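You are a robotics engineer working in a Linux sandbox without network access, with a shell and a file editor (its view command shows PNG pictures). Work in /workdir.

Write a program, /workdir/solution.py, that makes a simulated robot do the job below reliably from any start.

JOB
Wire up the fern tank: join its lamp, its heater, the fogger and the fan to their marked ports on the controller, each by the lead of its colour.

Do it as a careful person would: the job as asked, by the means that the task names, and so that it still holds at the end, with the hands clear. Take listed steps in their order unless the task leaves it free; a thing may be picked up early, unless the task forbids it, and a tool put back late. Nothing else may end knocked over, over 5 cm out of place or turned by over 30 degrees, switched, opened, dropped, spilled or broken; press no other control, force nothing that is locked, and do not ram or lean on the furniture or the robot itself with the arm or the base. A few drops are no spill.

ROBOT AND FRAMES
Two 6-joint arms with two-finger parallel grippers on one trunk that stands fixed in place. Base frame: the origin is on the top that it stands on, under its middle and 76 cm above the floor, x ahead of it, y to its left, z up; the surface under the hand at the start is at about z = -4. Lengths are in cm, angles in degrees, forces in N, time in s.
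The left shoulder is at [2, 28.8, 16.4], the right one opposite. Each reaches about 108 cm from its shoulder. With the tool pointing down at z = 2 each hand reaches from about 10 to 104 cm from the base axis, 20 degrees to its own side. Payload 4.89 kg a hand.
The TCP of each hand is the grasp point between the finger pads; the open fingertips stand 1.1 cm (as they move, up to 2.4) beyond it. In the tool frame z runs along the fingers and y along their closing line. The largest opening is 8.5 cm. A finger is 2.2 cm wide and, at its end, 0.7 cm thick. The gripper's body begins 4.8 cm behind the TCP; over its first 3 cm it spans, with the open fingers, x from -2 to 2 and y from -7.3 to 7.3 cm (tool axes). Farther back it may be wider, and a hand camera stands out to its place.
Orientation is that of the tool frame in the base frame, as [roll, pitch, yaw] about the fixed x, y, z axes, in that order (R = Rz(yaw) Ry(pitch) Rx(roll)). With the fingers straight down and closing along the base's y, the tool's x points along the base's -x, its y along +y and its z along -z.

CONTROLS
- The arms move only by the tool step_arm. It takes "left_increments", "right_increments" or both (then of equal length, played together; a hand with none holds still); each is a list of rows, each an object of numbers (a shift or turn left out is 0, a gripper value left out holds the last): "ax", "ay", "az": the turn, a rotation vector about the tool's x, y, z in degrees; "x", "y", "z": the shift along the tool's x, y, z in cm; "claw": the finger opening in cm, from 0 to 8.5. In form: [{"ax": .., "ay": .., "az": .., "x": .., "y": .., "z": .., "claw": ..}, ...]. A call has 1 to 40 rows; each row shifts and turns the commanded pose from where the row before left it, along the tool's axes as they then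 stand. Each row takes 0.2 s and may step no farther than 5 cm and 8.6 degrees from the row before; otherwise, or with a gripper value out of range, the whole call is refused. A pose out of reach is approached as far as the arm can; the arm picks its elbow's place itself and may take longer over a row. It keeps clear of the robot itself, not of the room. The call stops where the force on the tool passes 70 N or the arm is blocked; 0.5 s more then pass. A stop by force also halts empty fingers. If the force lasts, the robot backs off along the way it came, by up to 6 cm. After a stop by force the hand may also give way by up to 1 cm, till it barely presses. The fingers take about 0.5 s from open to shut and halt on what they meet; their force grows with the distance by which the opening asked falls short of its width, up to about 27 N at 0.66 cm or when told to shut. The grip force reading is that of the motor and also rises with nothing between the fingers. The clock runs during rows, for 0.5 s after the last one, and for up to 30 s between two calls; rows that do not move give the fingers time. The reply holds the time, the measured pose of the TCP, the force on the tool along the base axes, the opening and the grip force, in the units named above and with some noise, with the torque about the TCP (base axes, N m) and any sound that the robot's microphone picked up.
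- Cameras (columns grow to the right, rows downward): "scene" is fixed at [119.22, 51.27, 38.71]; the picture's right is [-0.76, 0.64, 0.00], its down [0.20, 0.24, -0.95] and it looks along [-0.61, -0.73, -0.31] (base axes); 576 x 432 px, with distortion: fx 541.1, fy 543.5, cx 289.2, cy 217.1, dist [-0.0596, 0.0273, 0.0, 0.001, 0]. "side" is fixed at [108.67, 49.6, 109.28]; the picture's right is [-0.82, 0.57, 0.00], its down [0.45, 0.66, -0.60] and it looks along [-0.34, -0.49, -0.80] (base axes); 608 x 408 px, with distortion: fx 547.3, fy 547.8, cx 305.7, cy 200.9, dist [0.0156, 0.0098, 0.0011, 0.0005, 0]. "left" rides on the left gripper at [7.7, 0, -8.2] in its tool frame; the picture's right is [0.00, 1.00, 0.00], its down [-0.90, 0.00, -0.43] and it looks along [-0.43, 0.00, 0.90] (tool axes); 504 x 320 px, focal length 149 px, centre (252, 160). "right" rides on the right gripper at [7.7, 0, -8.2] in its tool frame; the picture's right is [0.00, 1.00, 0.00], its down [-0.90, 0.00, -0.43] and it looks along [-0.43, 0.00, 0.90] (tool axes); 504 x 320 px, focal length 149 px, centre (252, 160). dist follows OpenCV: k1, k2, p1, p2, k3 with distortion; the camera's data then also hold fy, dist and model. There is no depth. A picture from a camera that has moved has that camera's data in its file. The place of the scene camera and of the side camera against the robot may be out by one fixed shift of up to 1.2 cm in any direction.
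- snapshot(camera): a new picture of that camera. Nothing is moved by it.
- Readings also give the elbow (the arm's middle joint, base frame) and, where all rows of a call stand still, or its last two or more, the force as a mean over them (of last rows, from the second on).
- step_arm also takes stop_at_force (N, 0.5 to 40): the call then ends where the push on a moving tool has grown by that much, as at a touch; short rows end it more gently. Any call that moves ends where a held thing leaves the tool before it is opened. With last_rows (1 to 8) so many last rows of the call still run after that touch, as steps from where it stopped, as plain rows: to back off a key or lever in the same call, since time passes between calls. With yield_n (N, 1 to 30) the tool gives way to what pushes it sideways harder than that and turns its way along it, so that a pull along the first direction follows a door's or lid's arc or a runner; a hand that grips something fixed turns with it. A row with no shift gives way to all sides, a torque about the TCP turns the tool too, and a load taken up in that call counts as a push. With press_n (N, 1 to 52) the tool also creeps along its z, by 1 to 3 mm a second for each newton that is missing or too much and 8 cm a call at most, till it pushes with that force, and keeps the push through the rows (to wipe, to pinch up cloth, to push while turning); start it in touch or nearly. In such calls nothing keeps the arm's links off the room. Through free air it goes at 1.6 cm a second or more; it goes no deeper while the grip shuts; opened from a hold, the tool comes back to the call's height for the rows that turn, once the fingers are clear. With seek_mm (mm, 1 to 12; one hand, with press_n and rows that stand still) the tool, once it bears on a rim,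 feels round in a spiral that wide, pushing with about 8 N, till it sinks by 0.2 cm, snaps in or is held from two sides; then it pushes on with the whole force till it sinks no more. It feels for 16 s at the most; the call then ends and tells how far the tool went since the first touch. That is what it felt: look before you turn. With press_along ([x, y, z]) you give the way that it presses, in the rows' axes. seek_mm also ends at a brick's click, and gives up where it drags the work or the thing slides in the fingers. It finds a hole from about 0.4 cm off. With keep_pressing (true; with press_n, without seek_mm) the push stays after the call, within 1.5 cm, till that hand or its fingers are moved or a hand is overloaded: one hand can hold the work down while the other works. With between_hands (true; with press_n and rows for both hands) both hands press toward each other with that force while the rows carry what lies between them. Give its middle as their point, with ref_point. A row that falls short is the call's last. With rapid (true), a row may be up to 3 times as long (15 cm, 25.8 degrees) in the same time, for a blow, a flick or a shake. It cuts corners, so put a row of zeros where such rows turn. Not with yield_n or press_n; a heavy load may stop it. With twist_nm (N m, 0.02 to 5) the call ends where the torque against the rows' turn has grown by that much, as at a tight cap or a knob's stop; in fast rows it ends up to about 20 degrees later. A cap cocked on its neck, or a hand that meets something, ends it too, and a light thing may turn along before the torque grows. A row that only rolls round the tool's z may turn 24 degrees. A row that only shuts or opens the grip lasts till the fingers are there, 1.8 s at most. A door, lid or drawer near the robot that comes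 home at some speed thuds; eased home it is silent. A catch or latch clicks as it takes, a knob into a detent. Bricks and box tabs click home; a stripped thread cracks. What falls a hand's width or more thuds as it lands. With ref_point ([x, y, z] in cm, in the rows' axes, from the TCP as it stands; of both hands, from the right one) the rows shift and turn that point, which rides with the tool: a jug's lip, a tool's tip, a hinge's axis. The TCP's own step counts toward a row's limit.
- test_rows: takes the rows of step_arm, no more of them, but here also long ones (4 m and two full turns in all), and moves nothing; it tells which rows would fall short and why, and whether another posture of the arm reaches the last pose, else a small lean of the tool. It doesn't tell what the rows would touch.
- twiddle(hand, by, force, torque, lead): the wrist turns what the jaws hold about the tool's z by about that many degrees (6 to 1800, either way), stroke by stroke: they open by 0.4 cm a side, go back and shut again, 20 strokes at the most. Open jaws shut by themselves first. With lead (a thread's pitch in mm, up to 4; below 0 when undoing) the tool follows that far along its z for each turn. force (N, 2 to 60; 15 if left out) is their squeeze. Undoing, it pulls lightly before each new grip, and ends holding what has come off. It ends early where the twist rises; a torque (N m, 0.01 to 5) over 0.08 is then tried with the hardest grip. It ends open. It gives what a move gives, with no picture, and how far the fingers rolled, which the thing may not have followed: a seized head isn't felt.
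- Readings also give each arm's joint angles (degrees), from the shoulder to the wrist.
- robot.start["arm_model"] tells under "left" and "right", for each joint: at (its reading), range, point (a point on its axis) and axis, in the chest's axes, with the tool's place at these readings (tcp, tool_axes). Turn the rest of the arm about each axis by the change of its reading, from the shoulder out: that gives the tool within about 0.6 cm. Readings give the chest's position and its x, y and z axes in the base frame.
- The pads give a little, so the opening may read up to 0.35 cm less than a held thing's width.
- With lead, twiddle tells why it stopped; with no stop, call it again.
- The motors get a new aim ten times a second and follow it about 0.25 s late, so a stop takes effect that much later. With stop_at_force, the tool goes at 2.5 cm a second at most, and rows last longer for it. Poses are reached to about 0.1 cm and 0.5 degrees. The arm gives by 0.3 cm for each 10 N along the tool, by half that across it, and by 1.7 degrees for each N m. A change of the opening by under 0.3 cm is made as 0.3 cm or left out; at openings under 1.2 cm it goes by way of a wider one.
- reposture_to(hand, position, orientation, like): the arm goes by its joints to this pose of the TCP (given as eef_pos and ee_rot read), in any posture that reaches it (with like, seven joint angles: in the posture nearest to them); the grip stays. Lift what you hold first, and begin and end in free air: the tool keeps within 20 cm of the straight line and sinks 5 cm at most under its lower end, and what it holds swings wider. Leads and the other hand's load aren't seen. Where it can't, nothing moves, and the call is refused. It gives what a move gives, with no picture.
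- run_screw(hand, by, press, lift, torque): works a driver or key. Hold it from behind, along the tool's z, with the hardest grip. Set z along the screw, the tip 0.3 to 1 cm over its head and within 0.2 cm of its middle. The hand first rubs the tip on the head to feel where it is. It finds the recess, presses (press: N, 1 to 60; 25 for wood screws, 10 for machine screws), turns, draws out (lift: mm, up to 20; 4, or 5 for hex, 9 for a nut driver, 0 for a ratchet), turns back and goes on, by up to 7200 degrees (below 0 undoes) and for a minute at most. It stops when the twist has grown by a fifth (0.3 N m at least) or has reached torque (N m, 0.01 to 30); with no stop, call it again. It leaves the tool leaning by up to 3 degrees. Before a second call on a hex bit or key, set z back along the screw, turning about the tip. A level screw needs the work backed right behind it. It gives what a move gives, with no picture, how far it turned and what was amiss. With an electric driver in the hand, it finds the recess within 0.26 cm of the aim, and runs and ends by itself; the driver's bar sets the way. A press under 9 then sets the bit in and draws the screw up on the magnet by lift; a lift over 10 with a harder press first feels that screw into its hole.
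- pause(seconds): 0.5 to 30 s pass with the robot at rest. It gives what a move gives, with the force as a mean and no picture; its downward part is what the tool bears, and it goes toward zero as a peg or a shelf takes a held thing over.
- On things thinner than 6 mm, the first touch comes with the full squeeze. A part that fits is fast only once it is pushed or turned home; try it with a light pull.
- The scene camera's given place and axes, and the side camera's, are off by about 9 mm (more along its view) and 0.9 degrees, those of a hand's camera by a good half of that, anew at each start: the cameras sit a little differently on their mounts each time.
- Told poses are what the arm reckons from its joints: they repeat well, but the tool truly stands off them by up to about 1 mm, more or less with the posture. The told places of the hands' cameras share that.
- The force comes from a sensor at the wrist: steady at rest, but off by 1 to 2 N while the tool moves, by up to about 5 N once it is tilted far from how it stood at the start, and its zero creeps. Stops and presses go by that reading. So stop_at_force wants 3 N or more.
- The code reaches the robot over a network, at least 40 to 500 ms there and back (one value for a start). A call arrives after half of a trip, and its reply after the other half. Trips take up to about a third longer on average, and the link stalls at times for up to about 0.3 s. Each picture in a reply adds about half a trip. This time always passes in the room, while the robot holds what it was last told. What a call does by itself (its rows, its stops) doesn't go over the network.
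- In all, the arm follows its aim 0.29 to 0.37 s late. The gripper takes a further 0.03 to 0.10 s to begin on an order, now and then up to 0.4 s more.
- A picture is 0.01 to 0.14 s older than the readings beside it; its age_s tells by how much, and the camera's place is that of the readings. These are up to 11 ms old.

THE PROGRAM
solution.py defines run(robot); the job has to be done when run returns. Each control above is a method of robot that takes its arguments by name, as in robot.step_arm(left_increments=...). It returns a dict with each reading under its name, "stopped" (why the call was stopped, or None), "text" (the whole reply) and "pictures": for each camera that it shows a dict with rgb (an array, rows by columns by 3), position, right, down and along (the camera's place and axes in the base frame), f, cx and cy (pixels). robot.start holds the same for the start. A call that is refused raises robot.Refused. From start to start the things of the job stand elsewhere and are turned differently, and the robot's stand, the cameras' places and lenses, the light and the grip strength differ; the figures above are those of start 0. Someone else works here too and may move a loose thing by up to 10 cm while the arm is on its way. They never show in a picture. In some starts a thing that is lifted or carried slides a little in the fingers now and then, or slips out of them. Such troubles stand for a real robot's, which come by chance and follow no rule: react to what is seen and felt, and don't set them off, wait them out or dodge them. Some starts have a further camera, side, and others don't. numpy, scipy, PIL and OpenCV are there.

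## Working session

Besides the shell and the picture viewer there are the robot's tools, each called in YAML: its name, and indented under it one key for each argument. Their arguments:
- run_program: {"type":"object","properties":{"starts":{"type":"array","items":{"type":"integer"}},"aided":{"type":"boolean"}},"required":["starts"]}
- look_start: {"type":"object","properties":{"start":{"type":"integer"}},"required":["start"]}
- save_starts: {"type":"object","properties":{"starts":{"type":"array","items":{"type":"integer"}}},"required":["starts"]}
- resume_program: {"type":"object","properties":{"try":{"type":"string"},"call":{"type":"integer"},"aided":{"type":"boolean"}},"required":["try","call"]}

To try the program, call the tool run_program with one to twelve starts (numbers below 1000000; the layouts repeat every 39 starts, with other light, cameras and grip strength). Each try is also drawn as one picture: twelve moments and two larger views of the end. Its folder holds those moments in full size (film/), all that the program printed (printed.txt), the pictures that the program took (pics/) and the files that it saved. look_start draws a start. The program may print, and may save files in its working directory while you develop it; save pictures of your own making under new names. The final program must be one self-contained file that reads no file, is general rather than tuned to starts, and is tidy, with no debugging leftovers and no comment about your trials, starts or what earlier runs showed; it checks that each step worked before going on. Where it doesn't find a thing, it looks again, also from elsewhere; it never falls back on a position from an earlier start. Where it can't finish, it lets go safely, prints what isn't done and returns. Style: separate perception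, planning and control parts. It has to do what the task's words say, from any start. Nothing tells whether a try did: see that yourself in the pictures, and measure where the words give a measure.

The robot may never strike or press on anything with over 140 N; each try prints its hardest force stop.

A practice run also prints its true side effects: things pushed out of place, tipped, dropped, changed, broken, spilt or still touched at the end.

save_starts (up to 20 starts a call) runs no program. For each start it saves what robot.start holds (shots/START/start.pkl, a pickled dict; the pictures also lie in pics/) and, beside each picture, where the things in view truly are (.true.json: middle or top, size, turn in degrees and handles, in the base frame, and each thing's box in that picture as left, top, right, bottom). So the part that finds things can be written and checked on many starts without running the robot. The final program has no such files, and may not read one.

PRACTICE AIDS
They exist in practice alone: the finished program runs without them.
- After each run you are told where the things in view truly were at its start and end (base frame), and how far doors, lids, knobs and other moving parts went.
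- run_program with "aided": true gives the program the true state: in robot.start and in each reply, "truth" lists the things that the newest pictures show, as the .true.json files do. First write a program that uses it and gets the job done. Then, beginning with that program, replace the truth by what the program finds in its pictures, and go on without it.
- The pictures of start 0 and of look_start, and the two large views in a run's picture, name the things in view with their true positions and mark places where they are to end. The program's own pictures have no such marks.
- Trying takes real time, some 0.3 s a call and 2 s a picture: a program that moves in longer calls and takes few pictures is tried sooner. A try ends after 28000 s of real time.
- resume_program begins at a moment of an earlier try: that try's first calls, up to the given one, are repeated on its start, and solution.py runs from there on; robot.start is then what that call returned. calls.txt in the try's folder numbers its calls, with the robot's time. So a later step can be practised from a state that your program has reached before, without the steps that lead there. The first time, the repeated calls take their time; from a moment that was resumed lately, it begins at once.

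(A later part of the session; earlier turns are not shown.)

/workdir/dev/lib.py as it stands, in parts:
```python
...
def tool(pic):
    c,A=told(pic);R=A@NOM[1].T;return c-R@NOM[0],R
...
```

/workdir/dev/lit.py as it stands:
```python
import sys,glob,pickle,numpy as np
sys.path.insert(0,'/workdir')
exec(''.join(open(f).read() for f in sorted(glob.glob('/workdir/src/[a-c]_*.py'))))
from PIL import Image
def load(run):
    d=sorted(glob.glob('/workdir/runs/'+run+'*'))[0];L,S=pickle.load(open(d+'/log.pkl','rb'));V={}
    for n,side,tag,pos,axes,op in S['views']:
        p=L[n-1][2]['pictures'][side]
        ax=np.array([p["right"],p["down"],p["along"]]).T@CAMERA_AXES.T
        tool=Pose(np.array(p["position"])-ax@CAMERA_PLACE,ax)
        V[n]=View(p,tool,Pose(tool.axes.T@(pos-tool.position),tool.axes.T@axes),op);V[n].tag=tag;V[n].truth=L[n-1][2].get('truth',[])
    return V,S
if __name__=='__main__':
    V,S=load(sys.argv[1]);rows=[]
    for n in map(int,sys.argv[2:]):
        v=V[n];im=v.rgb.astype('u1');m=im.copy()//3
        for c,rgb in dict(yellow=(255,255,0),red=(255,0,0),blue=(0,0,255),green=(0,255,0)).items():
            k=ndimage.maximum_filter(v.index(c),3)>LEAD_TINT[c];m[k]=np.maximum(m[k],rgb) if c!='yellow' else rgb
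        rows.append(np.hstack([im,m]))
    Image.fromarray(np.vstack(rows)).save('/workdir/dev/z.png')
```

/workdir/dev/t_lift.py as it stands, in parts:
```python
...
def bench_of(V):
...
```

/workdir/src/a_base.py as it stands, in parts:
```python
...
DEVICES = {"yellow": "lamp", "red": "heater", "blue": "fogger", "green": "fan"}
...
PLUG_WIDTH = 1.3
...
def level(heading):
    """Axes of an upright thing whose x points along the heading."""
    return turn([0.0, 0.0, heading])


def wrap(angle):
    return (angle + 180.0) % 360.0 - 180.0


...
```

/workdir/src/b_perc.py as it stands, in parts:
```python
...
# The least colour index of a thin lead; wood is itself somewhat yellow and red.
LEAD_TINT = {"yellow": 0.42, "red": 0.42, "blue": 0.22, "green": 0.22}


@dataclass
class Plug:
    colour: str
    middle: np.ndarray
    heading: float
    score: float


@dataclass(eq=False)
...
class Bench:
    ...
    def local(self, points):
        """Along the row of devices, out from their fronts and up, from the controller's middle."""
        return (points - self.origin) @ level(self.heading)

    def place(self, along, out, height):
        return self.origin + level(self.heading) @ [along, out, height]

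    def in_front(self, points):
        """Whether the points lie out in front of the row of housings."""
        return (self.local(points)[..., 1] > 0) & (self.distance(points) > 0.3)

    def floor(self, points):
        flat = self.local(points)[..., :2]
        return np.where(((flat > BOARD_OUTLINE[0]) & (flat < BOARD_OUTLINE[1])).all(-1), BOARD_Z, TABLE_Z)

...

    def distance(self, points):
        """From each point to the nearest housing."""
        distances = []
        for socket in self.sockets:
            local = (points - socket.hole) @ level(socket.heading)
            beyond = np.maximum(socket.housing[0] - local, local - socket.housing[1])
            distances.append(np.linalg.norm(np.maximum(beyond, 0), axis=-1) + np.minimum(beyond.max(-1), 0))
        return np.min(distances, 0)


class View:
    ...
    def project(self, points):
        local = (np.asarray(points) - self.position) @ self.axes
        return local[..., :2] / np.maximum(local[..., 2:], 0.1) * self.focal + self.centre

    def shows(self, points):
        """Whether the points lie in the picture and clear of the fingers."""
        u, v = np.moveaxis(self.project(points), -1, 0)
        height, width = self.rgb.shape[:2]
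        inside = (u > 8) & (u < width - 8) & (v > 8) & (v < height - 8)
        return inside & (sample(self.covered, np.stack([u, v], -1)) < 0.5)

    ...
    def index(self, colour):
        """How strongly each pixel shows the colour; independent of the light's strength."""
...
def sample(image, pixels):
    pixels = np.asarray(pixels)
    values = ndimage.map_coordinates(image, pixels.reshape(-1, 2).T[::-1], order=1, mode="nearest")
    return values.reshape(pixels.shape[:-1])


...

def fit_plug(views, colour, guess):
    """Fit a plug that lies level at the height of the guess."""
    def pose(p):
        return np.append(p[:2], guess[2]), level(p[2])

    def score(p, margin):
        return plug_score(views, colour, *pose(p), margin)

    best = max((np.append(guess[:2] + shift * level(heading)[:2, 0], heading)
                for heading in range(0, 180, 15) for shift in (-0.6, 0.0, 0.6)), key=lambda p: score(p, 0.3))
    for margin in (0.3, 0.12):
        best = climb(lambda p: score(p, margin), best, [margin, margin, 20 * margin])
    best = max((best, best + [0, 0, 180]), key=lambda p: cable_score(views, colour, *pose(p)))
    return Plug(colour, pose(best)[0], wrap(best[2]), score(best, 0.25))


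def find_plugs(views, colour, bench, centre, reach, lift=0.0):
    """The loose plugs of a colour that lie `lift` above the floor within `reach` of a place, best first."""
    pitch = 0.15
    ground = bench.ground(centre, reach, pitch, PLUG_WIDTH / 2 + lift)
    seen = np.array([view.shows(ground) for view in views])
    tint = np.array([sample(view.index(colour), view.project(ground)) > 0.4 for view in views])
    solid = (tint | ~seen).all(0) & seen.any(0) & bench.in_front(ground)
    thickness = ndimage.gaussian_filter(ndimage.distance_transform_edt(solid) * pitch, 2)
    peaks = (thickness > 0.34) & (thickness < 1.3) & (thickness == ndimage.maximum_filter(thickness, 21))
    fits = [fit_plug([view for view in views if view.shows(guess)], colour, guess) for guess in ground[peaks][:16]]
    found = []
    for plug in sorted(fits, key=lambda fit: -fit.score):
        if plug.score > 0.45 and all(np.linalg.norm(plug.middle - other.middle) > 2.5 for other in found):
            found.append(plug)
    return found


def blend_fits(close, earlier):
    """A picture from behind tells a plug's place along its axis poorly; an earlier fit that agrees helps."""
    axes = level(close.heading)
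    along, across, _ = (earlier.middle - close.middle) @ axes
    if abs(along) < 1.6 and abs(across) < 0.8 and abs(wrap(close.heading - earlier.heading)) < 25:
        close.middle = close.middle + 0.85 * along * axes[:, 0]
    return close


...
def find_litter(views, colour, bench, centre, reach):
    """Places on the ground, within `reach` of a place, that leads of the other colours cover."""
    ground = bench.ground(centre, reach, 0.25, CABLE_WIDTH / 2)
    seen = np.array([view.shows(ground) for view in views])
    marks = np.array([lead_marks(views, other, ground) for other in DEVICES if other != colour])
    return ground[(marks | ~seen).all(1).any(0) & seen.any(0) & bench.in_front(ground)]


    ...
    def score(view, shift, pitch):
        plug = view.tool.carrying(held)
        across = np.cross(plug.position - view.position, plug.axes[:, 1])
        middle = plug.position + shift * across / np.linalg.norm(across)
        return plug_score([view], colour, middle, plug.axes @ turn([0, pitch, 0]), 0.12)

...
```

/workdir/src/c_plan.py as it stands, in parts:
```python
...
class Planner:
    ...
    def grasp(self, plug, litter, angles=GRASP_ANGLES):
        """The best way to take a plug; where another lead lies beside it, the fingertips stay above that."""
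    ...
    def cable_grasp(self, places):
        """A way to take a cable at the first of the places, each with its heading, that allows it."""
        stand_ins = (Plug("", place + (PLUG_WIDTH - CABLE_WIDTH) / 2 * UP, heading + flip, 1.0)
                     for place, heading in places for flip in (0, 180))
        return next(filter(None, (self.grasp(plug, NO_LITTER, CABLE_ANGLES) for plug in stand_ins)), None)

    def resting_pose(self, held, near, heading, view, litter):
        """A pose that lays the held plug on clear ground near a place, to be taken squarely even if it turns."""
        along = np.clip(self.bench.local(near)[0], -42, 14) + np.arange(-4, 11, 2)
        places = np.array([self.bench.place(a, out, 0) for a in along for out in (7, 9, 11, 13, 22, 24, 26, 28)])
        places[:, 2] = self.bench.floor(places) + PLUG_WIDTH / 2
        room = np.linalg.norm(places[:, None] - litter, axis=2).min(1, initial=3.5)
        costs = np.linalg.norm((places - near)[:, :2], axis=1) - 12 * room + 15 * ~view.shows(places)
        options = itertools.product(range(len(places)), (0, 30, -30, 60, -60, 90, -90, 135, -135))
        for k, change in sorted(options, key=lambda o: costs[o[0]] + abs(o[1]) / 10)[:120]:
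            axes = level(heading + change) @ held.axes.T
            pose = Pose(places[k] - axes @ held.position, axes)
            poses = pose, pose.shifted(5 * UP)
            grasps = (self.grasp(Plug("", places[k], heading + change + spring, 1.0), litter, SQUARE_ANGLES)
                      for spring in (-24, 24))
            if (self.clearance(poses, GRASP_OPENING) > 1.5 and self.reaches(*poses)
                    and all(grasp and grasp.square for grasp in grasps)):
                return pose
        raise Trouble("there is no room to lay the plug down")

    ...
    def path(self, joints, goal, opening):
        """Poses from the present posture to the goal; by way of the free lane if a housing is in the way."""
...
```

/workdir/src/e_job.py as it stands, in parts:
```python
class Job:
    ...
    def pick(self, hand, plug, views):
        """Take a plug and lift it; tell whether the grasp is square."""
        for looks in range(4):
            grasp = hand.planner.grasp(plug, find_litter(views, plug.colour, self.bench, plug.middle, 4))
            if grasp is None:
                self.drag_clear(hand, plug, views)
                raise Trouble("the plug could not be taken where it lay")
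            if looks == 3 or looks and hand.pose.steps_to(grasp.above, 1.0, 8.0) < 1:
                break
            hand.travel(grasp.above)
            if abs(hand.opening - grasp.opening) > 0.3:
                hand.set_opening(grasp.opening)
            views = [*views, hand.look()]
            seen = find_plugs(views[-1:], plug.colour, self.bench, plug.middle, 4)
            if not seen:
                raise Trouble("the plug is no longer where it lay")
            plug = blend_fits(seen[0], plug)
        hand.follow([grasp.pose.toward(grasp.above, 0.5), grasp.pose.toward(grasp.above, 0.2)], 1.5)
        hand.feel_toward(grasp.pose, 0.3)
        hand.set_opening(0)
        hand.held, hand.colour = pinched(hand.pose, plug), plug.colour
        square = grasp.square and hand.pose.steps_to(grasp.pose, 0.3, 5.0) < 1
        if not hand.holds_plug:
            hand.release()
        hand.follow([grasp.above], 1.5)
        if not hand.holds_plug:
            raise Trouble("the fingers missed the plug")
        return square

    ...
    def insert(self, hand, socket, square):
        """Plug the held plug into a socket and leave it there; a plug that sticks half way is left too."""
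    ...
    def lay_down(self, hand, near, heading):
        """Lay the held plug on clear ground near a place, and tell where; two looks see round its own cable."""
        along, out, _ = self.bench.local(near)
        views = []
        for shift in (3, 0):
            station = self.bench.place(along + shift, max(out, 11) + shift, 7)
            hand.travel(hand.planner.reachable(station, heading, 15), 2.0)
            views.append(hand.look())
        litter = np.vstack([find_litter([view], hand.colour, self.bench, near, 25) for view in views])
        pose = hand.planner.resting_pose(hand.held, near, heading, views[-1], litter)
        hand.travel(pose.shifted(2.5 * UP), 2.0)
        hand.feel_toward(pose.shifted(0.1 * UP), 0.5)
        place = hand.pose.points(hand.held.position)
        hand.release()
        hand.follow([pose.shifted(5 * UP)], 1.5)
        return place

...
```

```bash
cd /workdir && sed -i 's/Pool(8)/Pool(2)/' dev/t_lift.py && time python dev/t_lift.py 052 035_start1 035_start5 036 045_start147 045_start148 && cat > dev/t_lift2.py <<'E'
import pickle,numpy as np
np.set_printoptions(precision=1,suppress=True)
res=[r for r in pickle.load(open('/workdir/dev/lift.pkl','rb')) if not isinstance(r,str)]
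fp=[];el=[];fl=[]
for run,b,col,T,F in res:
    loose=[t for t in T if t[2][1]>2.2 or (t[0][2]<-1.5)]
    for l,m,sc,loc in F:
        d=min([np.linalg.norm((t[0]-m)[:2]) for t in loose],default=99)
        dp=min([np.linalg.norm((t[0]-m)[:2]) for t in T],default=99)
        if d>2.5: fp.append((l,round(sc,2),round(dp,1),loc,run,b,col))
    for t in loose:
        f=[(l,round(sc,2),round(np.linalg.norm(t[0]-m),1)) for l,m,sc,loc in F if np.linalg.norm((t[0]-m)[:2])<2.5]
        (el if t[0][2]>-1.9 else fl).append((run,b,col,t[2],t[1],f))
print('FALSE',len(fp))
for f in sorted(fp,key=lambda f:-f[1]):
    if f[2]>2.2: print(*f)
print('near plugged', [(f[0],f[1],f[2]) for f in fp if f[2]<=2.2][:40])
print('ELEVATED');[print(*e) for e in el]
print('floor',len(fl),'missed at 0:');[print(*e) for e in fl if not any(x[0]==0 for x in e[5]) and e[5]]
E
python dev/t_lift2.py
```

```text
952 []
FALSE 387
0 0.88 99 [-36.    4.2  -2.3] 036_start2 241 blue
0 0.87 99 [-36.    4.3  -2.4] 035_start1 152 blue
0 0.87 99 [-35.9   4.3  -2.4] 035_start1 208 blue
0 0.87 99 [-35.8   4.3  -2.4] 036_start1 204 blue
0 0.86 99 [-35.8   4.3  -2.4] 036_start1 260 blue
0 0.86 99 [16.3  4.2 -2.3] 036_start3 270 blue
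0 0.86 99 [-36.1   4.2  -2.3] 036_start4 163 blue
0 0.84 99 [-36.    4.2  -2.4] 035_start12 265 blue
0 0.84 99 [-36.1   4.5  -2.4] 035_start19 160 blue
0 0.84 99 [-36.1   4.4  -2.4] 035_start19 218 blue
0 0.84 99 [-36.    4.1  -2.4] 045_start148 110 blue
0 0.84 99 [-36.1   4.1  -2.4] 045_start148 168 blue
0 0.83 99 [-36.3  11.1  -2.4] 035_start12 144 green
0 0.83 99 [-35.8   4.4  -2.3] 036_start3 112 blue
0 0.83 99 [-35.7   4.4  -2.3] 036_start3 168 blue
0 0.82 99 [-35.9  11.1  -2.4] 036_start1 204 green
0 0.81 99 [-36.1  11.2  -2.4] 035_start19 160 green
0 0.81 99 [-35.9   4.4  -2.4] 035_start5 161 blue
0 0.81 99 [-36.   10.9  -2.4] 045_start148 110 green
0 0.8 99 [-36.1   4.1  -2.4] 045_start147 159 blue
0 0.79 99 [-35.8  11.1  -2.3] 036_start3 112 green
0.8 0.78 2.7 [-4.3  2.7 -1.5] 036_start3 436 green
1.6 0.78 2.8 [-2.4  1.9 -0.7] 036_start3 468 green
0.8 0.76 99 [-35.    4.8  -1.5] 035_start12 265 blue
0.8 0.74 99 [-35.3  11.4  -1.5] 035_start12 144 green
1.6 0.74 2.8 [ 7.6  1.9 -0.7] 036_start4 227 blue
2.4 0.73 99 [-6.6 -0.1  0. ] 035_start19 160 green
0.8 0.71 99 [-35.    5.1  -1.5] 035_start19 160 blue
0.8 0.71 99 [15.3  4.9 -1.5] 036_start3 270 blue
0.8 0.71 99 [-35.    4.8  -1.5] 036_start4 163 blue
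0.8 0.7 3.9 [ 8.1  0.9 -1.5] 036_start4 227 blue
0.8 0.69 99 [-34.6   4.9  -1.5] 036_start2 241 blue
2.4 0.69 13.6 [-40.8   0.1   0. ] 036_start2 364 green
0.8 0.68 99 [-35.1  11.6  -1.5] 035_start19 160 green
0.8 0.68 99 [-35.    5.1  -1.5] 035_start19 218 blue
0.8 0.68 99 [15.2  4.9 -1.5] 036_start3 259 blue
1.6 0.68 2.7 [-40.9  15.6  -0.7] 036_start4 273 green
0.8 0.67 99 [-34.9   5.   -1.5] 035_start1 152 blue
0.8 0.67 99 [-34.5   5.1  -1.5] 035_start1 208 blue
0.8 0.66 99 [-34.4   5.   -1.5] 036_start1 204 blue
0.8 0.66 99 [-34.4   5.   -1.5] 036_start1 260 blue
0 0.66 99 [ 4.9  4.4 -2.3] 036_start4 289 blue
2.4 0.66 13.1 [-40.5   0.1   0. ] 045_start148 186 green
2.4 0.65 31.6 [-6.5 -0.1  0. ] 035_start19 178 green
2.4 0.65 11.4 [-40.1   0.3   0. ] 036_start3 149 green
0 0.65 4.0 [-0.7  1.2 -2.3] 036_start3 420 green
2.4 0.64 13.4 [-40.3   0.2   0. ] 035_start1 300 green
0.8 0.64 99 [-34.8   5.   -1.5] 035_start5 161 blue
2.4 0.64 12.5 [-40.1   0.4   0. ] 036_start3 333 green
0 0.64 2.7 [-3.5  2.2 -2.3] 036_start3 414 green
0 0.64 4.0 [-0.8  1.1 -2.3] 036_start3 414 green
0.8 0.64 99 [-34.8   4.8  -1.5] 045_start148 110 blue
0.8 0.64 99 [-35.2  11.2  -1.5] 045_start148 110 green
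2.4 0.64 11.6 [-40.4   0.2   0. ] 045_start148 147 green
2.4 0.64 13.2 [-40.3   0.1   0. ] 045_start148 227 green
2.4 0.63 11.8 [-40.6   0.1   0. ] 035_start12 244 green
2.4 0.63 13.6 [-40.2   0.4   0. ] 035_start5 216 green
2.4 0.63 99 [-1.8  4.3  0. ] 036_start3 480 green
0.8 0.63 99 [-35.1   4.7  -1.5] 045_start148 168 blue
2.4 0.63 13.0 [-40.1   0.3   0. ] 045_start148 246 green
2.4 0.62 13.7 [-40.6   0.1   0. ] 035_start12 283 green
2.4 0.62 11.5 [-40.3   0.3   0. ] 035_start5 125 green
2.4 0.62 13.6 [-40.3   0.4   0. ] 035_start5 179 green
0.8 0.62 99 [-34.8   5.   -1.5] 036_start3 112 blue
0.8 0.62 99 [-34.8   5.   -1.5] 036_start3 168 blue
2.4 0.62 12.5 [-40.    0.3   0. ] 036_start3 352 green
2.4 0.62 3.9 [-40.1  16.6   0. ] 036_start4 273 green
2.4 0.61 13.7 [-40.6   0.1   0. ] 035_start12 320 green
2.4 0.61 99 [ 2.5 -0.1  0. ] 035_start19 160 blue
0.8 0.61 99 [-34.9  11.4  -1.5] 036_start3 112 green
2.4 0.61 11.3 [-40.    0.4   0. ] 036_start3 130 green
2.4 0.61 14.0 [-40.4   0.2   0. ] 045_start147 237 green
2.4 0.6 13.4 [-40.3   0.2   0. ] 035_start1 281 green
2.4 0.6 13.7 [-40.4   0.5   0. ] 035_start19 275 green
2.4 0.6 13.7 [-40.4   0.    0. ] 036_start2 345 green
2.4 0.6 13.6 [-40.5   0.1   0. ] 036_start4 269 green
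0.8 0.6 4.1 [ 4.1  5.1 -1.5] 036_start4 281 blue
0.8 0.6 99 [-35.1   4.8  -1.5] 045_start147 159 blue
2.4 0.6 11.6 [-40.3   0.2   0. ] 045_start148 128 green
2.4 0.59 99 [-7.3  5.4  0. ] 052_start147 51 green
2.4 0.59 13.7 [-40.3   0.5   0. ] 035_start19 236 green
0.8 0.59 99 [-35.   11.4  -1.5] 036_start1 204 green
2.4 0.59 11.7 [-40.4   0.1   0. ] 036_start4 125 green
2.4 0.59 13.4 [-40.1   0.2   0. ] 036_start4 310 green
2.4 0.59 13.8 [-40.3   0.3   0. ] 045_start147 177 green
2.4 0.58 11.5 [-40.4   0.4   0. ] 035_start19 197 green
2.4 0.58 13.6 [-40.4   0.1   0. ] 036_start4 183 green
0.8 0.58 3.5 [ 6.1  1.  -1.5] 036_start4 223 blue
2.4 0.57 11.8 [-40.7   0.1   0. ] 035_start12 162 green
1.6 0.57 99 [-34.1   5.5  -0.8] 035_start12 265 blue
2.4 0.57 13.4 [-40.5   0.2   0. ] 036_start1 336 green
2.4 0.57 11.3 [-40.    0.4   0. ] 036_start3 91 green
2.4 0.57 99 [21.6  6.5  0. ] 045_start147 305 yellow
2.4 0.56 14.5 [ 2.9 -0.6  0. ] 052_start147 4 blue
1.6 0.56 14.5 [ 1.8  6.5 -0.8] 052_start147 33 blue
2.4 0.56 14.4 [1.8 7.2 0. ] 052_start147 33 blue
2.4 0.56 11.8 [-40.7   0.1   0. ] 035_start12 112 green
2.4 0.56 3.2 [-33.8   6.4   0. ] 035_start12 177 blue
2.4 0.56 13.8 [-40.3   0.4   0. ] 035_start19 293 green
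2.4 0.56 11.3 [-40.1   0.4   0. ] 035_start5 106 green
1.6 0.56 99 [14.4  5.6 -0.7] 036_start3 270 blue
2.4 0.55 8.7 [-28.3   0.4   0. ] 035_start12 128 blue
2.4 0.55 11.8 [-40.8   0.1   0. ] 035_start12 128 green
2.4 0.55 11.3 [-40.    0.5   0. ] 035_start5 87 green
2.4 0.55 9.0 [-27.9   0.5   0. ] 035_start5 216 blue
2.4 0.54 13.8 [-39.3   0.    0. ] 035_start1 243 green
2.4 0.54 9.9 [-27.2  -0.2   0. ] 035_start12 91 blue
2.4 0.54 8.3 [-28.5   0.7   0. ] 035_start12 177 blue
2.4 0.54 11.5 [-40.4   0.4   0. ] 035_start19 178 green
1.6 0.54 99 [14.2  5.7 -0.7] 036_start3 259 blue
2.4 0.54 99 [-28.4   1.1   0. ] 036_start4 269 blue
1.6 0.54 99 [ 2.6  7.2 -0.7] 036_start4 289 blue
2.4 0.53 11.4 [-40.2   0.3   0. ] 035_start1 135 green
2.4 0.53 14.1 [16.6  0.6  0. ] 035_start12 48 red
2.4 0.53 11.4 [-40.3   0.4   0. ] 035_start19 143 green
2.4 0.53 99 [-27.2   0.8   0. ] 035_start5 161 blue
2.4 0.53 11.6 [-40.3   0.1   0. ] 036_start2 87 green
2.4 0.53 13.8 [16.8  0.9  0. ] 036_start3 48 red
2.4 0.53 99 [-27.2   0.8   0. ] 036_start3 168 blue
2.4 0.53 9.3 [-27.    0.9   0. ] 036_start3 299 blue
2.4 0.53 13.9 [16.3  1.   0. ] 036_start4 44 red
2.4 0.53 8.5 [-28.3   1.    0. ] 036_start4 125 blue
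2.4 0.53 99 [-28.4   1.1   0. ] 036_start4 277 blue
0.8 0.53 99 [23.3  3.  -1.5] 045_start147 305 yellow
2.4 0.53 8.3 [-28.7   0.4   0. ] 045_start148 186 blue
2.4 0.52 8.6 [ 6.7 -0.1  0. ] 035_start1 123 yellow
2.4 0.52 99 [-26.9   0.2   0. ] 035_start1 208 blue
1.6 0.52 99 [-33.7  11.9  -0.8] 035_start12 144 green
2.4 0.52 9.5 [-27.8   0.5   0. ] 035_start12 302 blue
2.4 0.52 27.9 [-2.2 -0.1  0. ] 035_start19 160 red
2.4 0.52 8.3 [-28.6   0.7   0. ] 035_start19 197 blue
2.4 0.52 8.3 [-28.6   0.6   0. ] 035_start19 236 blue
1.6 0.52 6.7 [18.5 -0.3 -0.8] 036_start1 163 red
2.4 0.52 99 [-27.2   0.7   0. ] 036_start1 204 blue
2.4 0.52 9.4 [-27.2   0.7   0. ] 036_start1 299 blue
2.4 0.52 9.8 [-26.8   1.    0. ] 036_start2 278 blue
2.4 0.52 10.1 [-26.8   0.1   0. ] 036_start3 91 blue
2.4 0.52 99 [-27.    0.9   0. ] 036_start3 112 blue
2.4 0.52 99 [-27.1   0.6   0. ] 036_start3 228 blue
2.4 0.52 8.4 [-28.4   0.6   0. ] 036_start3 281 blue
2.4 0.52 18.4 [-27.2   0.6   0. ] 036_start3 315 blue
2.4 0.52 11.5 [-40.3   0.2   0. ] 036_start4 87 green
2.4 0.52 11.8 [-40.4   0.1   0. ] 036_start4 106 green
2.4 0.52 99 [-27.4   0.6   0. ] 045_start148 110 blue
2.4 0.52 9.4 [-27.4   0.5   0. ] 045_start148 209 blue
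2.4 0.51 8.6 [ 6.7 -0.2  0. ] 035_start1 119 yellow
2.4 0.51 99 [-27.2   0.8   0. ] 035_start1 152 blue
2.4 0.51 9.2 [-27.7   0.5   0. ] 035_start12 144 blue
2.4 0.51 8.1 [-28.7   0.4   0. ] 035_start12 283 blue
2.4 0.51 13.9 [16.2  1.   0. ] 035_start19 48 red
2.4 0.51 99 [-27.4   0.8   0. ] 035_start19 160 blue
2.4 0.51 9.7 [-27.2   0.8   0. ] 035_start5 198 blue
2.4 0.51 17.7 [ 6.7 -0.2  0. ] 036_start1 97 yellow
2.4 0.51 8.3 [16.8  1.1  0. ] 036_start1 416 red
2.4 0.51 9.6 [-27.   1.   0.] 036_start2 136 blue
2.4 0.51 9.0 [-27.7   0.9   0. ] 036_start2 222 blue
2.4 0.51 99 [-26.8   1.    0. ] 036_start2 241 blue
2.4 0.51 99 [-27.1   0.6   0. ] 036_start3 245 blue
2.4 0.51 9.5 [-27.3   0.6   0. ] 045_start148 91 blue
2.4 0.51 99 [-27.4   0.5   0. ] 045_start148 168 blue
2.4 0.51 7.8 [-28.8   0.5   0. ] 045_start148 227 blue
2.4 0.5 15.1 [ 7.5 -0.7  0. ] 035_start1 67 yellow
2.4 0.5 9.9 [-27.6   0.3   0. ] 035_start1 263 blue
2.4 0.5 2.6 [14.2  6.   0. ] 035_start12 196 blue
2.4 0.5 99 [-27.6   0.5   0. ] 035_start12 265 blue
2.4 0.5 7.5 [-28.    0.5   0. ] 035_start12 320 blue
2.4 0.5 10.3 [-27.3   0.8   0. ] 035_start19 257 blue
2.4 0.5 9.5 [-27.2   0.8   0. ] 035_start5 87 blue
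2.4 0.5 7.9 [16.3  1.2  0. ] 036_start1 163 red
2.4 0.5 99 [-27.3   0.7   0. ] 036_start1 260 blue
2.4 0.5 7.7 [17.   0.7  0. ] 036_start1 372 red
1.6 0.5 7.1 [18.4 -0.3 -0.8] 036_start1 420 red
2.4 0.5 8.2 [16.9  0.8  0. ] 036_start1 436 red
1.6 0.5 7.1 [18.5 -0.4 -0.8] 036_start1 440 red
2.4 0.5 9.5 [-27.3   0.5   0. ] 036_start2 154 blue
2.4 0.5 8.6 [-28.   1.   0.] 036_start2 259 blue
2.4 0.5 9.5 [-27.1   0.8   0. ] 036_start3 130 blue
2.4 0.5 8.5 [-28.3   0.7   0. ] 036_start3 149 blue
2.4 0.5 29.5 [-27.2   1.1   0. ] 036_start4 281 blue
2.4 0.5 13.8 [16.8  1.   0. ] 045_start147 48 red
2.4 0.5 13.7 [-41.6   0.2   0. ] 045_start147 256 green
2.4 0.5 9.4 [-27.4   0.5   0. ] 045_start148 128 blue
2.4 0.49 9.5 [-27.3   0.8   0. ] 035_start1 170 blue
2.4 0.49 7.8 [-28.8   0.7   0. ] 035_start1 243 blue
1.6 0.49 99 [-34.2  11.9  -0.8] 035_start19 160 green
2.4 0.49 99 [-27.2   0.9   0. ] 035_start19 218 blue
0.8 0.49 2.5 [-4.8 -0.4 -1.5] 035_start19 257 green
2.4 0.49 9.3 [-28.8   1.    0. ] 035_start19 275 blue
2.4 0.49 14.1 [16.3  0.9  0. ] 035_start5 44 red
2.4 0.49 9.3 [-27.3   0.7   0. ] 036_start1 222 blue
2.4 0.49 8.8 [16.3  1.1  0. ] 036_start1 390 red
2.4 0.49 8.7 [16.3  1.1  0. ] 036_start1 394 red
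2.4 0.49 14.0 [16.8  0.8  0. ] 036_start2 44 red
0.8 0.49 2.5 [-8.3 -0.7 -1.5] 036_start2 295 green
2.4 0.49 10.0 [-28.6   0.7   0. ] 036_start3 333 blue
2.4 0.49 9.8 [-26.9   1.1   0. ] 036_start4 87 blue
2.4 0.49 9.5 [-27.3   0.6   0. ] 036_start4 183 blue
2.4 0.49 9.0 [-26.9   1.1   0. ] 036_start4 206 blue
0 0.49 3.3 [ 5.4  1.3 -2.3] 036_start4 223 blue
2.4 0.49 33.6 [-26.9   1.1   0. ] 036_start4 235 blue
2.4 0.49 9.6 [-27.3   0.7   0. ] 045_start147 219 blue
0 0.49 99 [23.9  1.2 -2.4] 045_start147 305 yellow
2.4 0.49 13.9 [16.2  1.   0. ] 045_start148 48 red
2.4 0.49 8.8 [-28.2   0.5   0. ] 045_start148 147 blue
0.8 0.48 14.7 [ 1.7  5.9 -1.5] 052_start147 33 blue
2.4 0.48 8.4 [ 6.9 -0.1  0. ] 035_start1 115 yellow
2.4 0.48 12.2 [-41.   -0.2   0. ] 035_start12 177 green
2.4 0.48 9.5 [-27.2   1.    0. ] 035_start19 143 blue
1.6 0.48 10.5 [-29.1  -0.6  -0.8] 035_start19 275 blue
0.8 0.48 2.8 [-4.7 -0.6 -1.5] 035_start5 198 green
2.4 0.48 8.7 [16.3  1.2  0. ] 036_start1 424 red
2.4 0.48 8.8 [16.3  1.1  0. ] 036_start1 432 red
2.4 0.48 8.7 [16.3  1.1  0. ] 036_start1 440 red
2.4 0.48 9.7 [-26.9   0.9   0. ] 036_start2 104 blue
2.4 0.48 99 [-27.1   0.6   0. ] 036_start3 212 blue
1.6 0.48 14.7 [16.6  0.1 -0.7] 036_start4 44 red
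2.4 0.48 99 [-26.9   1.1   0. ] 036_start4 163 blue
2.4 0.48 99 [1.1 8.7 0. ] 036_start4 289 blue
2.4 0.48 99 [-27.2   0.7   0. ] 045_start147 159 blue
2.4 0.48 7.2 [-29.3   0.    0. ] 045_start147 237 blue
1.6 0.48 99 [22.9  4.9 -0.8] 045_start147 305 yellow
2.4 0.47 13.8 [16.2  1.2  0. ] 035_start1 48 red
2.4 0.47 10.1 [-29.2   0.1   0. ] 035_start1 281 blue
1.6 0.47 15.6 [15.9 -0.6 -0.8] 035_start19 48 red
2.4 0.47 7.7 [-28.9   1.2   0. ] 035_start5 143 blue
2.4 0.47 6.8 [-28.8   0.7   0. ] 036_start1 317 blue
2.4 0.47 8.1 [16.3  1.2  0. ] 036_start1 365 red
2.4 0.47 8.5 [16.6  1.1  0. ] 036_start1 382 red
2.4 0.47 8.5 [16.6  1.2  0. ] 036_start1 398 red
2.4 0.47 8.8 [16.2  1.2  0. ] 036_start1 420 red
2.4 0.47 9.7 [-27.1   0.5   0. ] 036_start2 87 blue
2.4 0.47 9.6 [-27.   1.   0.] 036_start2 120 blue
2.4 0.47 11.4 [-39.4   0.1   0. ] 036_start2 154 green
1.6 0.47 99 [-34.    5.7  -0.7] 036_start2 241 blue
1.6 0.47 14.8 [18.4 -0.3 -0.7] 036_start3 48 red
1.6 0.47 2.7 [-4.3  2.7 -0.7] 036_start3 444 green
1.6 0.47 2.9 [ 5.5  1.8 -0.7] 036_start4 239 blue
2.4 0.47 13.5 [-40.4   0.2   0. ] 036_start4 251 green
0.8 0.47 2.6 [-8.3 -0.7 -1.5] 036_start4 353 green
2.4 0.47 7.9 [-29.3   0.1   0. ] 045_start147 119 blue
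2.4 0.47 7.2 [-28.9   0.8   0. ] 045_start147 189 blue
2.4 0.47 10.0 [-28.9   0.8   0. ] 045_start147 199 blue
2.4 0.46 13.8 [16.7  1.1  0. ] 036_start1 48 red
1.6 0.46 99 [-34.    5.8  -0.8] 036_start1 204 blue
2.4 0.46 8.8 [16.3  1.1  0. ] 036_start1 386 red
2.4 0.46 8.5 [16.5  1.2  0. ] 036_start1 428 red
2.4 0.46 8.0 [-29.    0.5   0. ] 036_start4 106 blue
2.4 0.46 8.2 [-28.3   1.7   0. ] 036_start4 145 blue
1.6 0.46 99 [-34.1   5.6  -0.7] 036_start4 163 blue
0.8 0.46 99 [23.   3.1 -1.5] 045_start147 301 yellow
2.4 0.45 11.2 [-39.4   0.3   0. ] 035_start1 170 green
2.4 0.45 7.9 [-29.3   0.2   0. ] 035_start19 178 blue
1.6 0.45 99 [-34.3   5.7  -0.8] 035_start19 218 blue
2.4 0.45 38.7 [-1.8  4.5  0. ] 036_start3 472 green
0.8 0.45 2.3 [ 1.1 -0.7 -1.5] 036_start3 476 blue
2.4 0.45 99 [-39.7   3.    0. ] 036_start3 480 green
2.4 0.45 11.3 [-39.4   0.1   0. ] 045_start147 119 green
2.4 0.45 8.3 [-28.7   0.6   0. ] 045_start147 177 blue
2.4 0.45 14.4 [-39.5  -0.1   0. ] 045_start147 199 green
2.4 0.45 11.3 [-39.3   0.1   0. ] 045_start148 91 green
near plugged [(0.8, np.float32(0.51), np.float64(1.6)), (1.6, np.float32(0.58), np.float64(1.4)), (2.4, np.float32(0.46), np.float64(0.4)), (2.4, np.float32(0.46), np.float64(0.9)), (1.6, np.float32(0.46), np.float64(0.5)), (2.4, np.float32(0.46), np.float64(0.9)), (0, np.float32(0.59), np.float64(1.4)), (0.8, np.float32(0.66), np.float64(0.4)), (1.6, np.float32(0.57), np.float64(0.9)), (2.4, np.float32(0.46), np.float64(1.8)), (0.8, np.float32(0.48), np.float64(1.2)), (1.6, np.float32(0.48), np.float64(0.3)), (0, np.float32(0.63), np.float64(1.2)), (0.8, np.float32(0.72), np.float64(0.3)), (1.6, np.float32(0.63), np.float64(0.6)), (2.4, np.float32(0.47), np.float64(1.6)), (0.8, np.float32(0.46), np.float64(1.0)), (2.4, np.float32(0.46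), np.float64(1.3)), (0, np.float32(0.63), np.float64(1.1)), (0.8, np.float32(0.71), np.float64(0.4)), (1.6, np.float32(0.65), np.float64(0.5)), (2.4, np.float32(0.49), np.float64(1.6)), (0.8, np.float32(0.49), np.float64(1.1)), (1.6, np.float32(0.5), np.float64(0.5)), (2.4, np.float32(0.5), np.float64(0.9)), (0, np.float32(0.65), np.float64(1.2)), (0.8, np.float32(0.73), np.float64(0.3)), (1.6, np.float32(0.66), np.float64(0.6)), (2.4, np.float32(0.46), np.float64(1.7)), (0.8, np.float32(0.46), np.float64(0.8)), (1.6, np.float32(0.48), np.float64(0.5)), (2.4, np.float32(0.49), np.float64(1.1)), (2.4, np.float32(0.49), np.float64(0.5)), (2.4, np.float32(0.49), np.float64(0.3)), (1.6, np.float32(0.46), np.float64(0.4)), (2.4, np.float32(0.46), np.float64(0.9)), (2.4, np.float32(0.46), np.float64(0.9)), (1.6, np.float32(0.45), np.float64(0.5)), (2.4, np.float32(0.47), np.float64(0.9)), (1.6, np.float32(0.46), np.float64(0.5))]
ELEVATED
052_start147 23 yellow [ 7.8 11.3 -1.3] 94 [(0.8, np.float32(0.53), np.float64(0.3)), (1.6, np.float32(0.49), np.float64(0.8))]
052_start147 33 yellow [ 5.7 10.5  0.5] 88 []
052_start147 33 red [-2.9  7.3  0.4] 90 [(2.4, np.float32(0.48), np.float64(0.7))]
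052_start147 33 green [-7.1  5.7  0.4] 90 [(2.4, np.float32(0.6), np.float64(0.4))]
052_start147 51 yellow [ 5.7 10.5  0.5] 88 []
052_start147 51 red [-2.9  7.3  0.4] 91 []
052_start147 70 yellow [ 5.7 10.5  0.5] 89 []
052_start147 70 red [-2.9  7.3  0.4] 91 [(2.4, np.float32(0.45), np.float64(0.8))]
052_start147 70 green [-7.1  5.7  0.4] 90 [(1.6, np.float32(0.5), np.float64(2.0)), (2.4, np.float32(0.59), np.float64(0.5))]
036_start1 115 yellow [14.9  2.1 -1.7] 71 [(0, np.float32(0.63), np.float64(1.1)), (0.8, np.float32(0.69), np.float64(0.2)), (1.6, np.float32(0.56), np.float64(1.4))]
036_start1 126 yellow [14.8  7.9 -1.8] 75 [(0, np.float32(0.63), np.float64(0.6)), (0.8, np.float32(0.65), np.float64(0.3)), (1.6, np.float32(0.49), np.float64(1.3))]
036_start1 144 yellow [15.6  6.2 -1.8] 79 [(0, np.float32(0.6), np.float64(0.7)), (0.8, np.float32(0.63), np.float64(0.4)), (1.6, np.float32(0.46), np.float64(1.5))]
036_start3 185 green [ 0.3  5.  -1.8] 81 [(0, np.float32(0.77), np.float64(0.6)), (0.8, np.float32(0.79), np.float64(0.6))]
036_start3 414 green [-2.4  4.7  0.8] 112 [(0.8, np.float32(0.76), np.float64(3.2)), (1.6, np.float32(0.77), np.float64(2.2)), (2.4, np.float32(0.84), np.float64(1.1))]
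036_start3 420 green [-2.5  4.7  0.7] 112 [(0.8, np.float32(0.67), np.float64(3.2)), (1.6, np.float32(0.78), np.float64(2.2)), (2.4, np.float32(0.84), np.float64(1.0))]
036_start3 424 green [-2.5  4.7  0.7] 112 [(0.8, np.float32(0.77), np.float64(3.3)), (1.6, np.float32(0.87), np.float64(2.0)), (2.4, np.float32(0.9), np.float64(0.8))]
036_start3 428 green [-2.5  4.7  0.7] 112 []
036_start3 432 green [-2.5  4.7  0.7] 112 []
036_start3 436 green [-2.5  4.7  0.7] 112 [(1.6, np.float32(0.85), np.float64(2.2)), (2.4, np.float32(0.87), np.float64(0.9))]
036_start3 440 green [-2.5  4.7  0.7] 112 [(1.6, np.float32(0.57), np.float64(2.8))]
036_start3 444 green [-2.5  4.7  0.7] 112 []
036_start3 452 green [-2.5  4.7  0.7] 112 [(2.4, np.float32(0.63), np.float64(0.9))]
036_start3 464 green [-2.5  4.7  0.7] 112 [(2.4, np.float32(0.64), np.float64(0.8))]
036_start3 468 green [-2.5  4.7  0.7] 112 [(2.4, np.float32(0.82), np.float64(1.3))]
036_start3 476 green [-2.5  4.7  0.7] 112 [(1.6, np.float32(0.46), np.float64(2.0)), (2.4, np.float32(0.69), np.float64(0.9))]
036_start3 484 green [-2.5  4.7  0.7] 113 []
036_start3 492 green [-2.5  4.7  0.7] 113 [(1.6, np.float32(0.46), np.float64(2.4)), (2.4, np.float32(0.61), np.float64(0.9))]
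036_start4 223 blue [6.6 4.4 1.2] 106 [(1.6, np.float32(0.69), np.float64(2.9))]
036_start4 227 blue [6.6 4.4 1.2] 106 [(2.4, np.float32(0.81), np.float64(2.0))]
036_start4 231 blue [6.6 4.4 1.2] 106 []
036_start4 235 blue [6.6 4.4 1.2] 106 []
036_start4 239 blue [6.6 4.4 1.2] 107 [(2.4, np.float32(0.56), np.float64(1.8))]
036_start4 243 blue [6.6 4.4 1.2] 107 [(2.4, np.float32(0.55), np.float64(2.4))]
036_start4 247 blue [6.6 4.4 1.2] 107 []
036_start4 337 yellow [ 6.5  2.2 -1.8] 106 [(0, np.float32(0.46), np.float64(0.7)), (0.8, np.float32(0.49), np.float64(0.3))]
045_start147 293 yellow [16.9  2.3 13.2] 96 []
floor 417 missed at 0:
035_start1 115 green [16.1 11.  -2.3] 90 [(0.8, np.float32(0.61), np.float64(1.0))]
035_start1 123 green [16.1 11.  -2.3] 90 [(0.8, np.float32(0.62), np.float64(1.0)), (1.6, np.float32(0.47), np.float64(1.8))]
real	2m32.311s
user	4m40.500s
sys	0m8.225s
```

```bash
cd /workdir && cat > dev/t_lift2.py <<'E'
import pickle,numpy as np
np.set_printoptions(precision=2,suppress=True)
res=[r for r in pickle.load(open('/workdir/dev/lift.pkl','rb')) if not isinstance(r,str)]
D=[]
for run,b,col,T,F in res:
    for t in T:
        if t[0][2]<-2.2 and abs(t[1]-90)<3:
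            f={}
            for l,m,sc,loc in F:
                if np.linalg.norm((t[0]-m)[:2])<2.5+l: f[l]=max(f.get(l,0),sc)
            if 0 in f: D.append(([f.get(l,0.4)-f[0] for l in (.8,1.6,2.4)],f[0],run,b,col))
A=np.array([d[0] for d in D]);print(len(A));print(np.percentile(A,[50,90,97,99,100],axis=0))
for d in sorted(D,key=lambda d:-d[0][0])[:8]: print(np.array(d[0]),*d[1:])
E
python dev/t_lift2.py
```

```text
381
[[-0.15 -0.3  -0.4 ]
 [-0.06 -0.17 -0.23]
 [ 0.   -0.13 -0.19]
 [ 0.02 -0.1  -0.18]
 [ 0.04 -0.02 -0.18]]
[ 0.04 -0.12 -0.2 ] 0.6009291 036_start1 144 blue
[ 0.02 -0.18 -0.18] 0.58390355 045_start147 325 yellow
[ 0.02 -0.19 -0.19] 0.591553 045_start147 399 yellow
[ 0.02 -0.18 -0.18] 0.579917 045_start147 440 yellow
[ 0.02 -0.18 -0.18] 0.5847082 045_start147 315 yellow
[ 0.02 -0.02 -0.39] 0.78873336 035_start5 261 green
[ 0.02 -0.18 -0.18] 0.58121705 045_start147 335 yellow
[ 0.02 -0.19 -0.19] 0.59382206 045_start147 345 yellow
```

```bash
cd /workdir && python - <<'E'
p='src/b_perc.py';s=open(p).read()
old=s[s.index('def find_plugs('):s.index('def blend_fits')]
new='''def fit_plugs(views, colour, bench, centre, reach, lift):
    """Fit a plug to each blob of a colour at `lift` above the floor, within `reach` of a place."""
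    pitch = 0.15
    ground = bench.ground(centre, reach, pitch, PLUG_WIDTH / 2 + lift)
    seen = np.array([view.shows(ground) for view in views])
    tint = np.array([sample(view.index(colour), view.project(ground)) > 0.4 for view in views])
    solid = (tint | ~seen).all(0) & seen.any(0) & bench.in_front(ground)
    thickness = ndimage.gaussian_filter(ndimage.distance_transform_edt(solid) * pitch, 2)
    peaks = (thickness > 0.34) & (thickness < 1.3) & (thickness == ndimage.maximum_filter(thickness, 21))
    return [fit_plug([view for view in views if view.shows(guess)], colour, guess, lift)
            for guess in ground[peaks][:16]]


def find_plugs(views, colour, bench, centre, reach, lifts=PLUG_LIFTS):
    """The loose plugs of a colour within `reach` of a place, best first."""
    fits = [fit for lift in lifts for fit in fit_plugs(views, colour, bench, centre, reach, lift)]
    found = []
    for plug in sorted(fits, key=lambda fit: -fit.score):
        # What is raised and close to a housing is a label, or a plug in its socket.
        loose = bench.in_front(plug.middle) and (not plug.lift or bench.distance(plug.middle) > 3)
        distinct = all(np.linalg.norm(plug.middle - other.middle) > 2.5 + 2 * abs(plug.lift - other.lift)
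                       for other in found)
        if plug.score > 0.45 and loose and distinct:
            found.append(plug)
    return found


'''
s=s.replace(old,new)
s=s.replace('''def fit_plug(views, colour, guess):
    """Fit a plug that lies level at the height of the guess."""''','''def fit_plug(views, colour, guess, lift):
    """Fit a plug that lies level at the height of the guess; one that is off the floor has to fit better."""''')
s=s.replace("return Plug(colour, pose(best)[0], wrap(best[2]), score(best, 0.25))","return Plug(colour, pose(best)[0], wrap(best[2]), score(best, 0.25) - 0.06 * (lift > 0), lift)")
s=s.replace('''    heading: float
    score: float
''','''    heading: float
    score: float = 1.0
    lift: float = 0.0
''')
s=s.replace('''"green": 0.22}
''','''"green": 0.22}
# How far above the floor a loose plug may lie, on other cables.
PLUG_LIFTS = (0.0, 0.8, 1.6, 2.4, 3.2)
''')
s=s.replace('''    def distance(self, points):
''','''    def under_cables(self):
        """Places on the floor under the cables that hang from the filled sockets."""
        places = np.reshape([socket.hole - out * level(socket.heading)[:, 0]
                             for socket in self.sockets if socket.filled for out in range(14)], (-1, 3))
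        places[:, 2] = self.floor(places)
        return places

    def distance(self, points):
''')
open(p,'w').write(s)
p='src/c_plan.py';s=open(p).read()
s=s.replace("heading + flip, 1.0)","heading + flip)").replace("heading + change + spring, 1.0)","heading + change + spring)")
open(p,'w').write(s)
p='src/e_job.py';s=open(p).read()
s=s.replace("seen = find_plugs(views[-1:], plug.colour, self.bench, plug.middle, 4)","seen = find_plugs(views[-1:], plug.colour, self.bench, plug.middle, 4, [plug.lift])")
s=s.replace("square = grasp.square and hand.pose","square = grasp.square and not plug.lift and hand.pose")
s=s.replace('''        litter = np.vstack([find_litter([view], hand.colour, self.bench, near, 25) for view in views])
''','''        litter = np.vstack([self.bench.under_cables(),
                            *(find_litter([view], hand.colour, self.bench, near, 25) for view in views)])
''')
open(p,'w').write(s)
E
cat > dev/t_lift3.py <<'E'
import sys,glob,pickle,time
sys.path.insert(0,'/workdir/dev')
from t_lift import *
def go(run):
    out=[]
    V,S=load(run);B=bench_of(V)
    N=[n for n in sorted(V) if V[n].tag=='find'];k=0;cnt=0
    while k+1<len(N):
        a,b=N[k:k+2]
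        if b-a>3: k+=1;continue
        k+=2;views=[V[a],V[b]];c=(V[a].tool.position+V[b].tool.position)/2
        for col in DEVICES:
            T=[np.array(t['centre']) for t in V[b].truth if t['name']==col+' barrel plug'];cnt+=1
            for p in find_plugs(views,col,B,c,20):
                d=min([np.linalg.norm(t-p.middle) for t in T],default=99)
                if p.lift or .9<d<8: out.append(f'{run} {b} {col} lift {p.lift} sc {p.score:.2f} d {d:.1f} {B.local(p.middle)}')
    return out+[f'{run}: {cnt}']
if __name__=='__main__':
    R=[r for pat in sys.argv[1:] for r in sorted(x.split('/')[-1] for x in glob.glob('/workdir/runs/'+pat+'*'))]
    with Pool(2) as p: res=p.map(go,R,1)
    for r in res: print('\n'.join(r[:8]+r[8:][-1:]))
E
time python dev/t_lift3.py 052 036_start3 036_start4 045_start15 044_start13
```

```text
052_start147 23 yellow lift 0.8 sc 0.47 d 0.3 [ 7.9 11.3 -1.5]
052_start147 33 blue lift 1.6 sc 0.50 d 14.6 [ 1.8  6.5 -0.8]
052_start147 33 green lift 2.4 sc 0.54 d 0.4 [-7.2  5.5  0. ]
052_start147 51 green lift 2.4 sc 0.53 d 0.5 [-7.3  5.4  0. ]
052_start147 70 green lift 2.4 sc 0.53 d 0.5 [-7.3  5.5  0. ]
052_start147: 20
036_start3 259 blue lift 0.8 sc 0.62 d 1.4 [15.2  4.9 -1.5]
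036_start3 414 green lift 2.4 sc 0.78 d 1.1 [-2.  4.  0.]
036_start3 420 green lift 3.2 sc 0.82 d 0.3 [-2.5  5.   0.8]
036_start3 424 green lift 3.2 sc 0.85 d 0.4 [-2.4  5.   0.8]
036_start3 432 green lift 3.2 sc 0.67 d 0.3 [-2.4  4.9  0.8]
036_start3 436 green lift 2.4 sc 0.81 d 0.9 [-2.9  4.3  0. ]
036_start3 452 green lift 2.4 sc 0.57 d 0.9 [-2.9  4.2  0. ]
036_start3 464 green lift 3.2 sc 0.77 d 0.3 [-2.5  5.   0.8]
036_start3: 152
036_start4 223 blue lift 3.2 sc 0.77 d 0.5 [6.6 4.  0.8]
036_start4 227 blue lift 3.2 sc 0.78 d 0.5 [6.6 4.  0.8]
036_start4 235 blue lift 3.2 sc 0.55 d 0.6 [6.9 4.  0.8]
036_start4 239 blue lift 3.2 sc 0.65 d 0.7 [6.4 3.8 0.8]
036_start4 243 blue lift 3.2 sc 0.54 d 1.8 [7.7 3.  0.8]
036_start4 243 blue lift 3.2 sc 0.48 d 8.3 [-25.9   3.9   0.8]
036_start4 247 blue lift 3.2 sc 0.74 d 1.1 [6.5 3.4 0.8]
036_start4 281 blue lift 0.8 sc 0.54 d 1.3 [ 4.1  5.1 -1.5]
036_start4: 104
045_start151: 40
045_start152: 40
045_start153: 44
045_start154: 44
045_start155: 40
044_start131: 44
044_start133: 40
044_start134: 44
044_start135: 44
044_start136: 44
044_start138: 40
044_start139: 40
real	2m58.602s
user	5m28.392s
sys	0m8.767s
```

```bash
cd /workdir && dev/mk && awk 'length>120' src/*.py
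```

```text
(no output)
```

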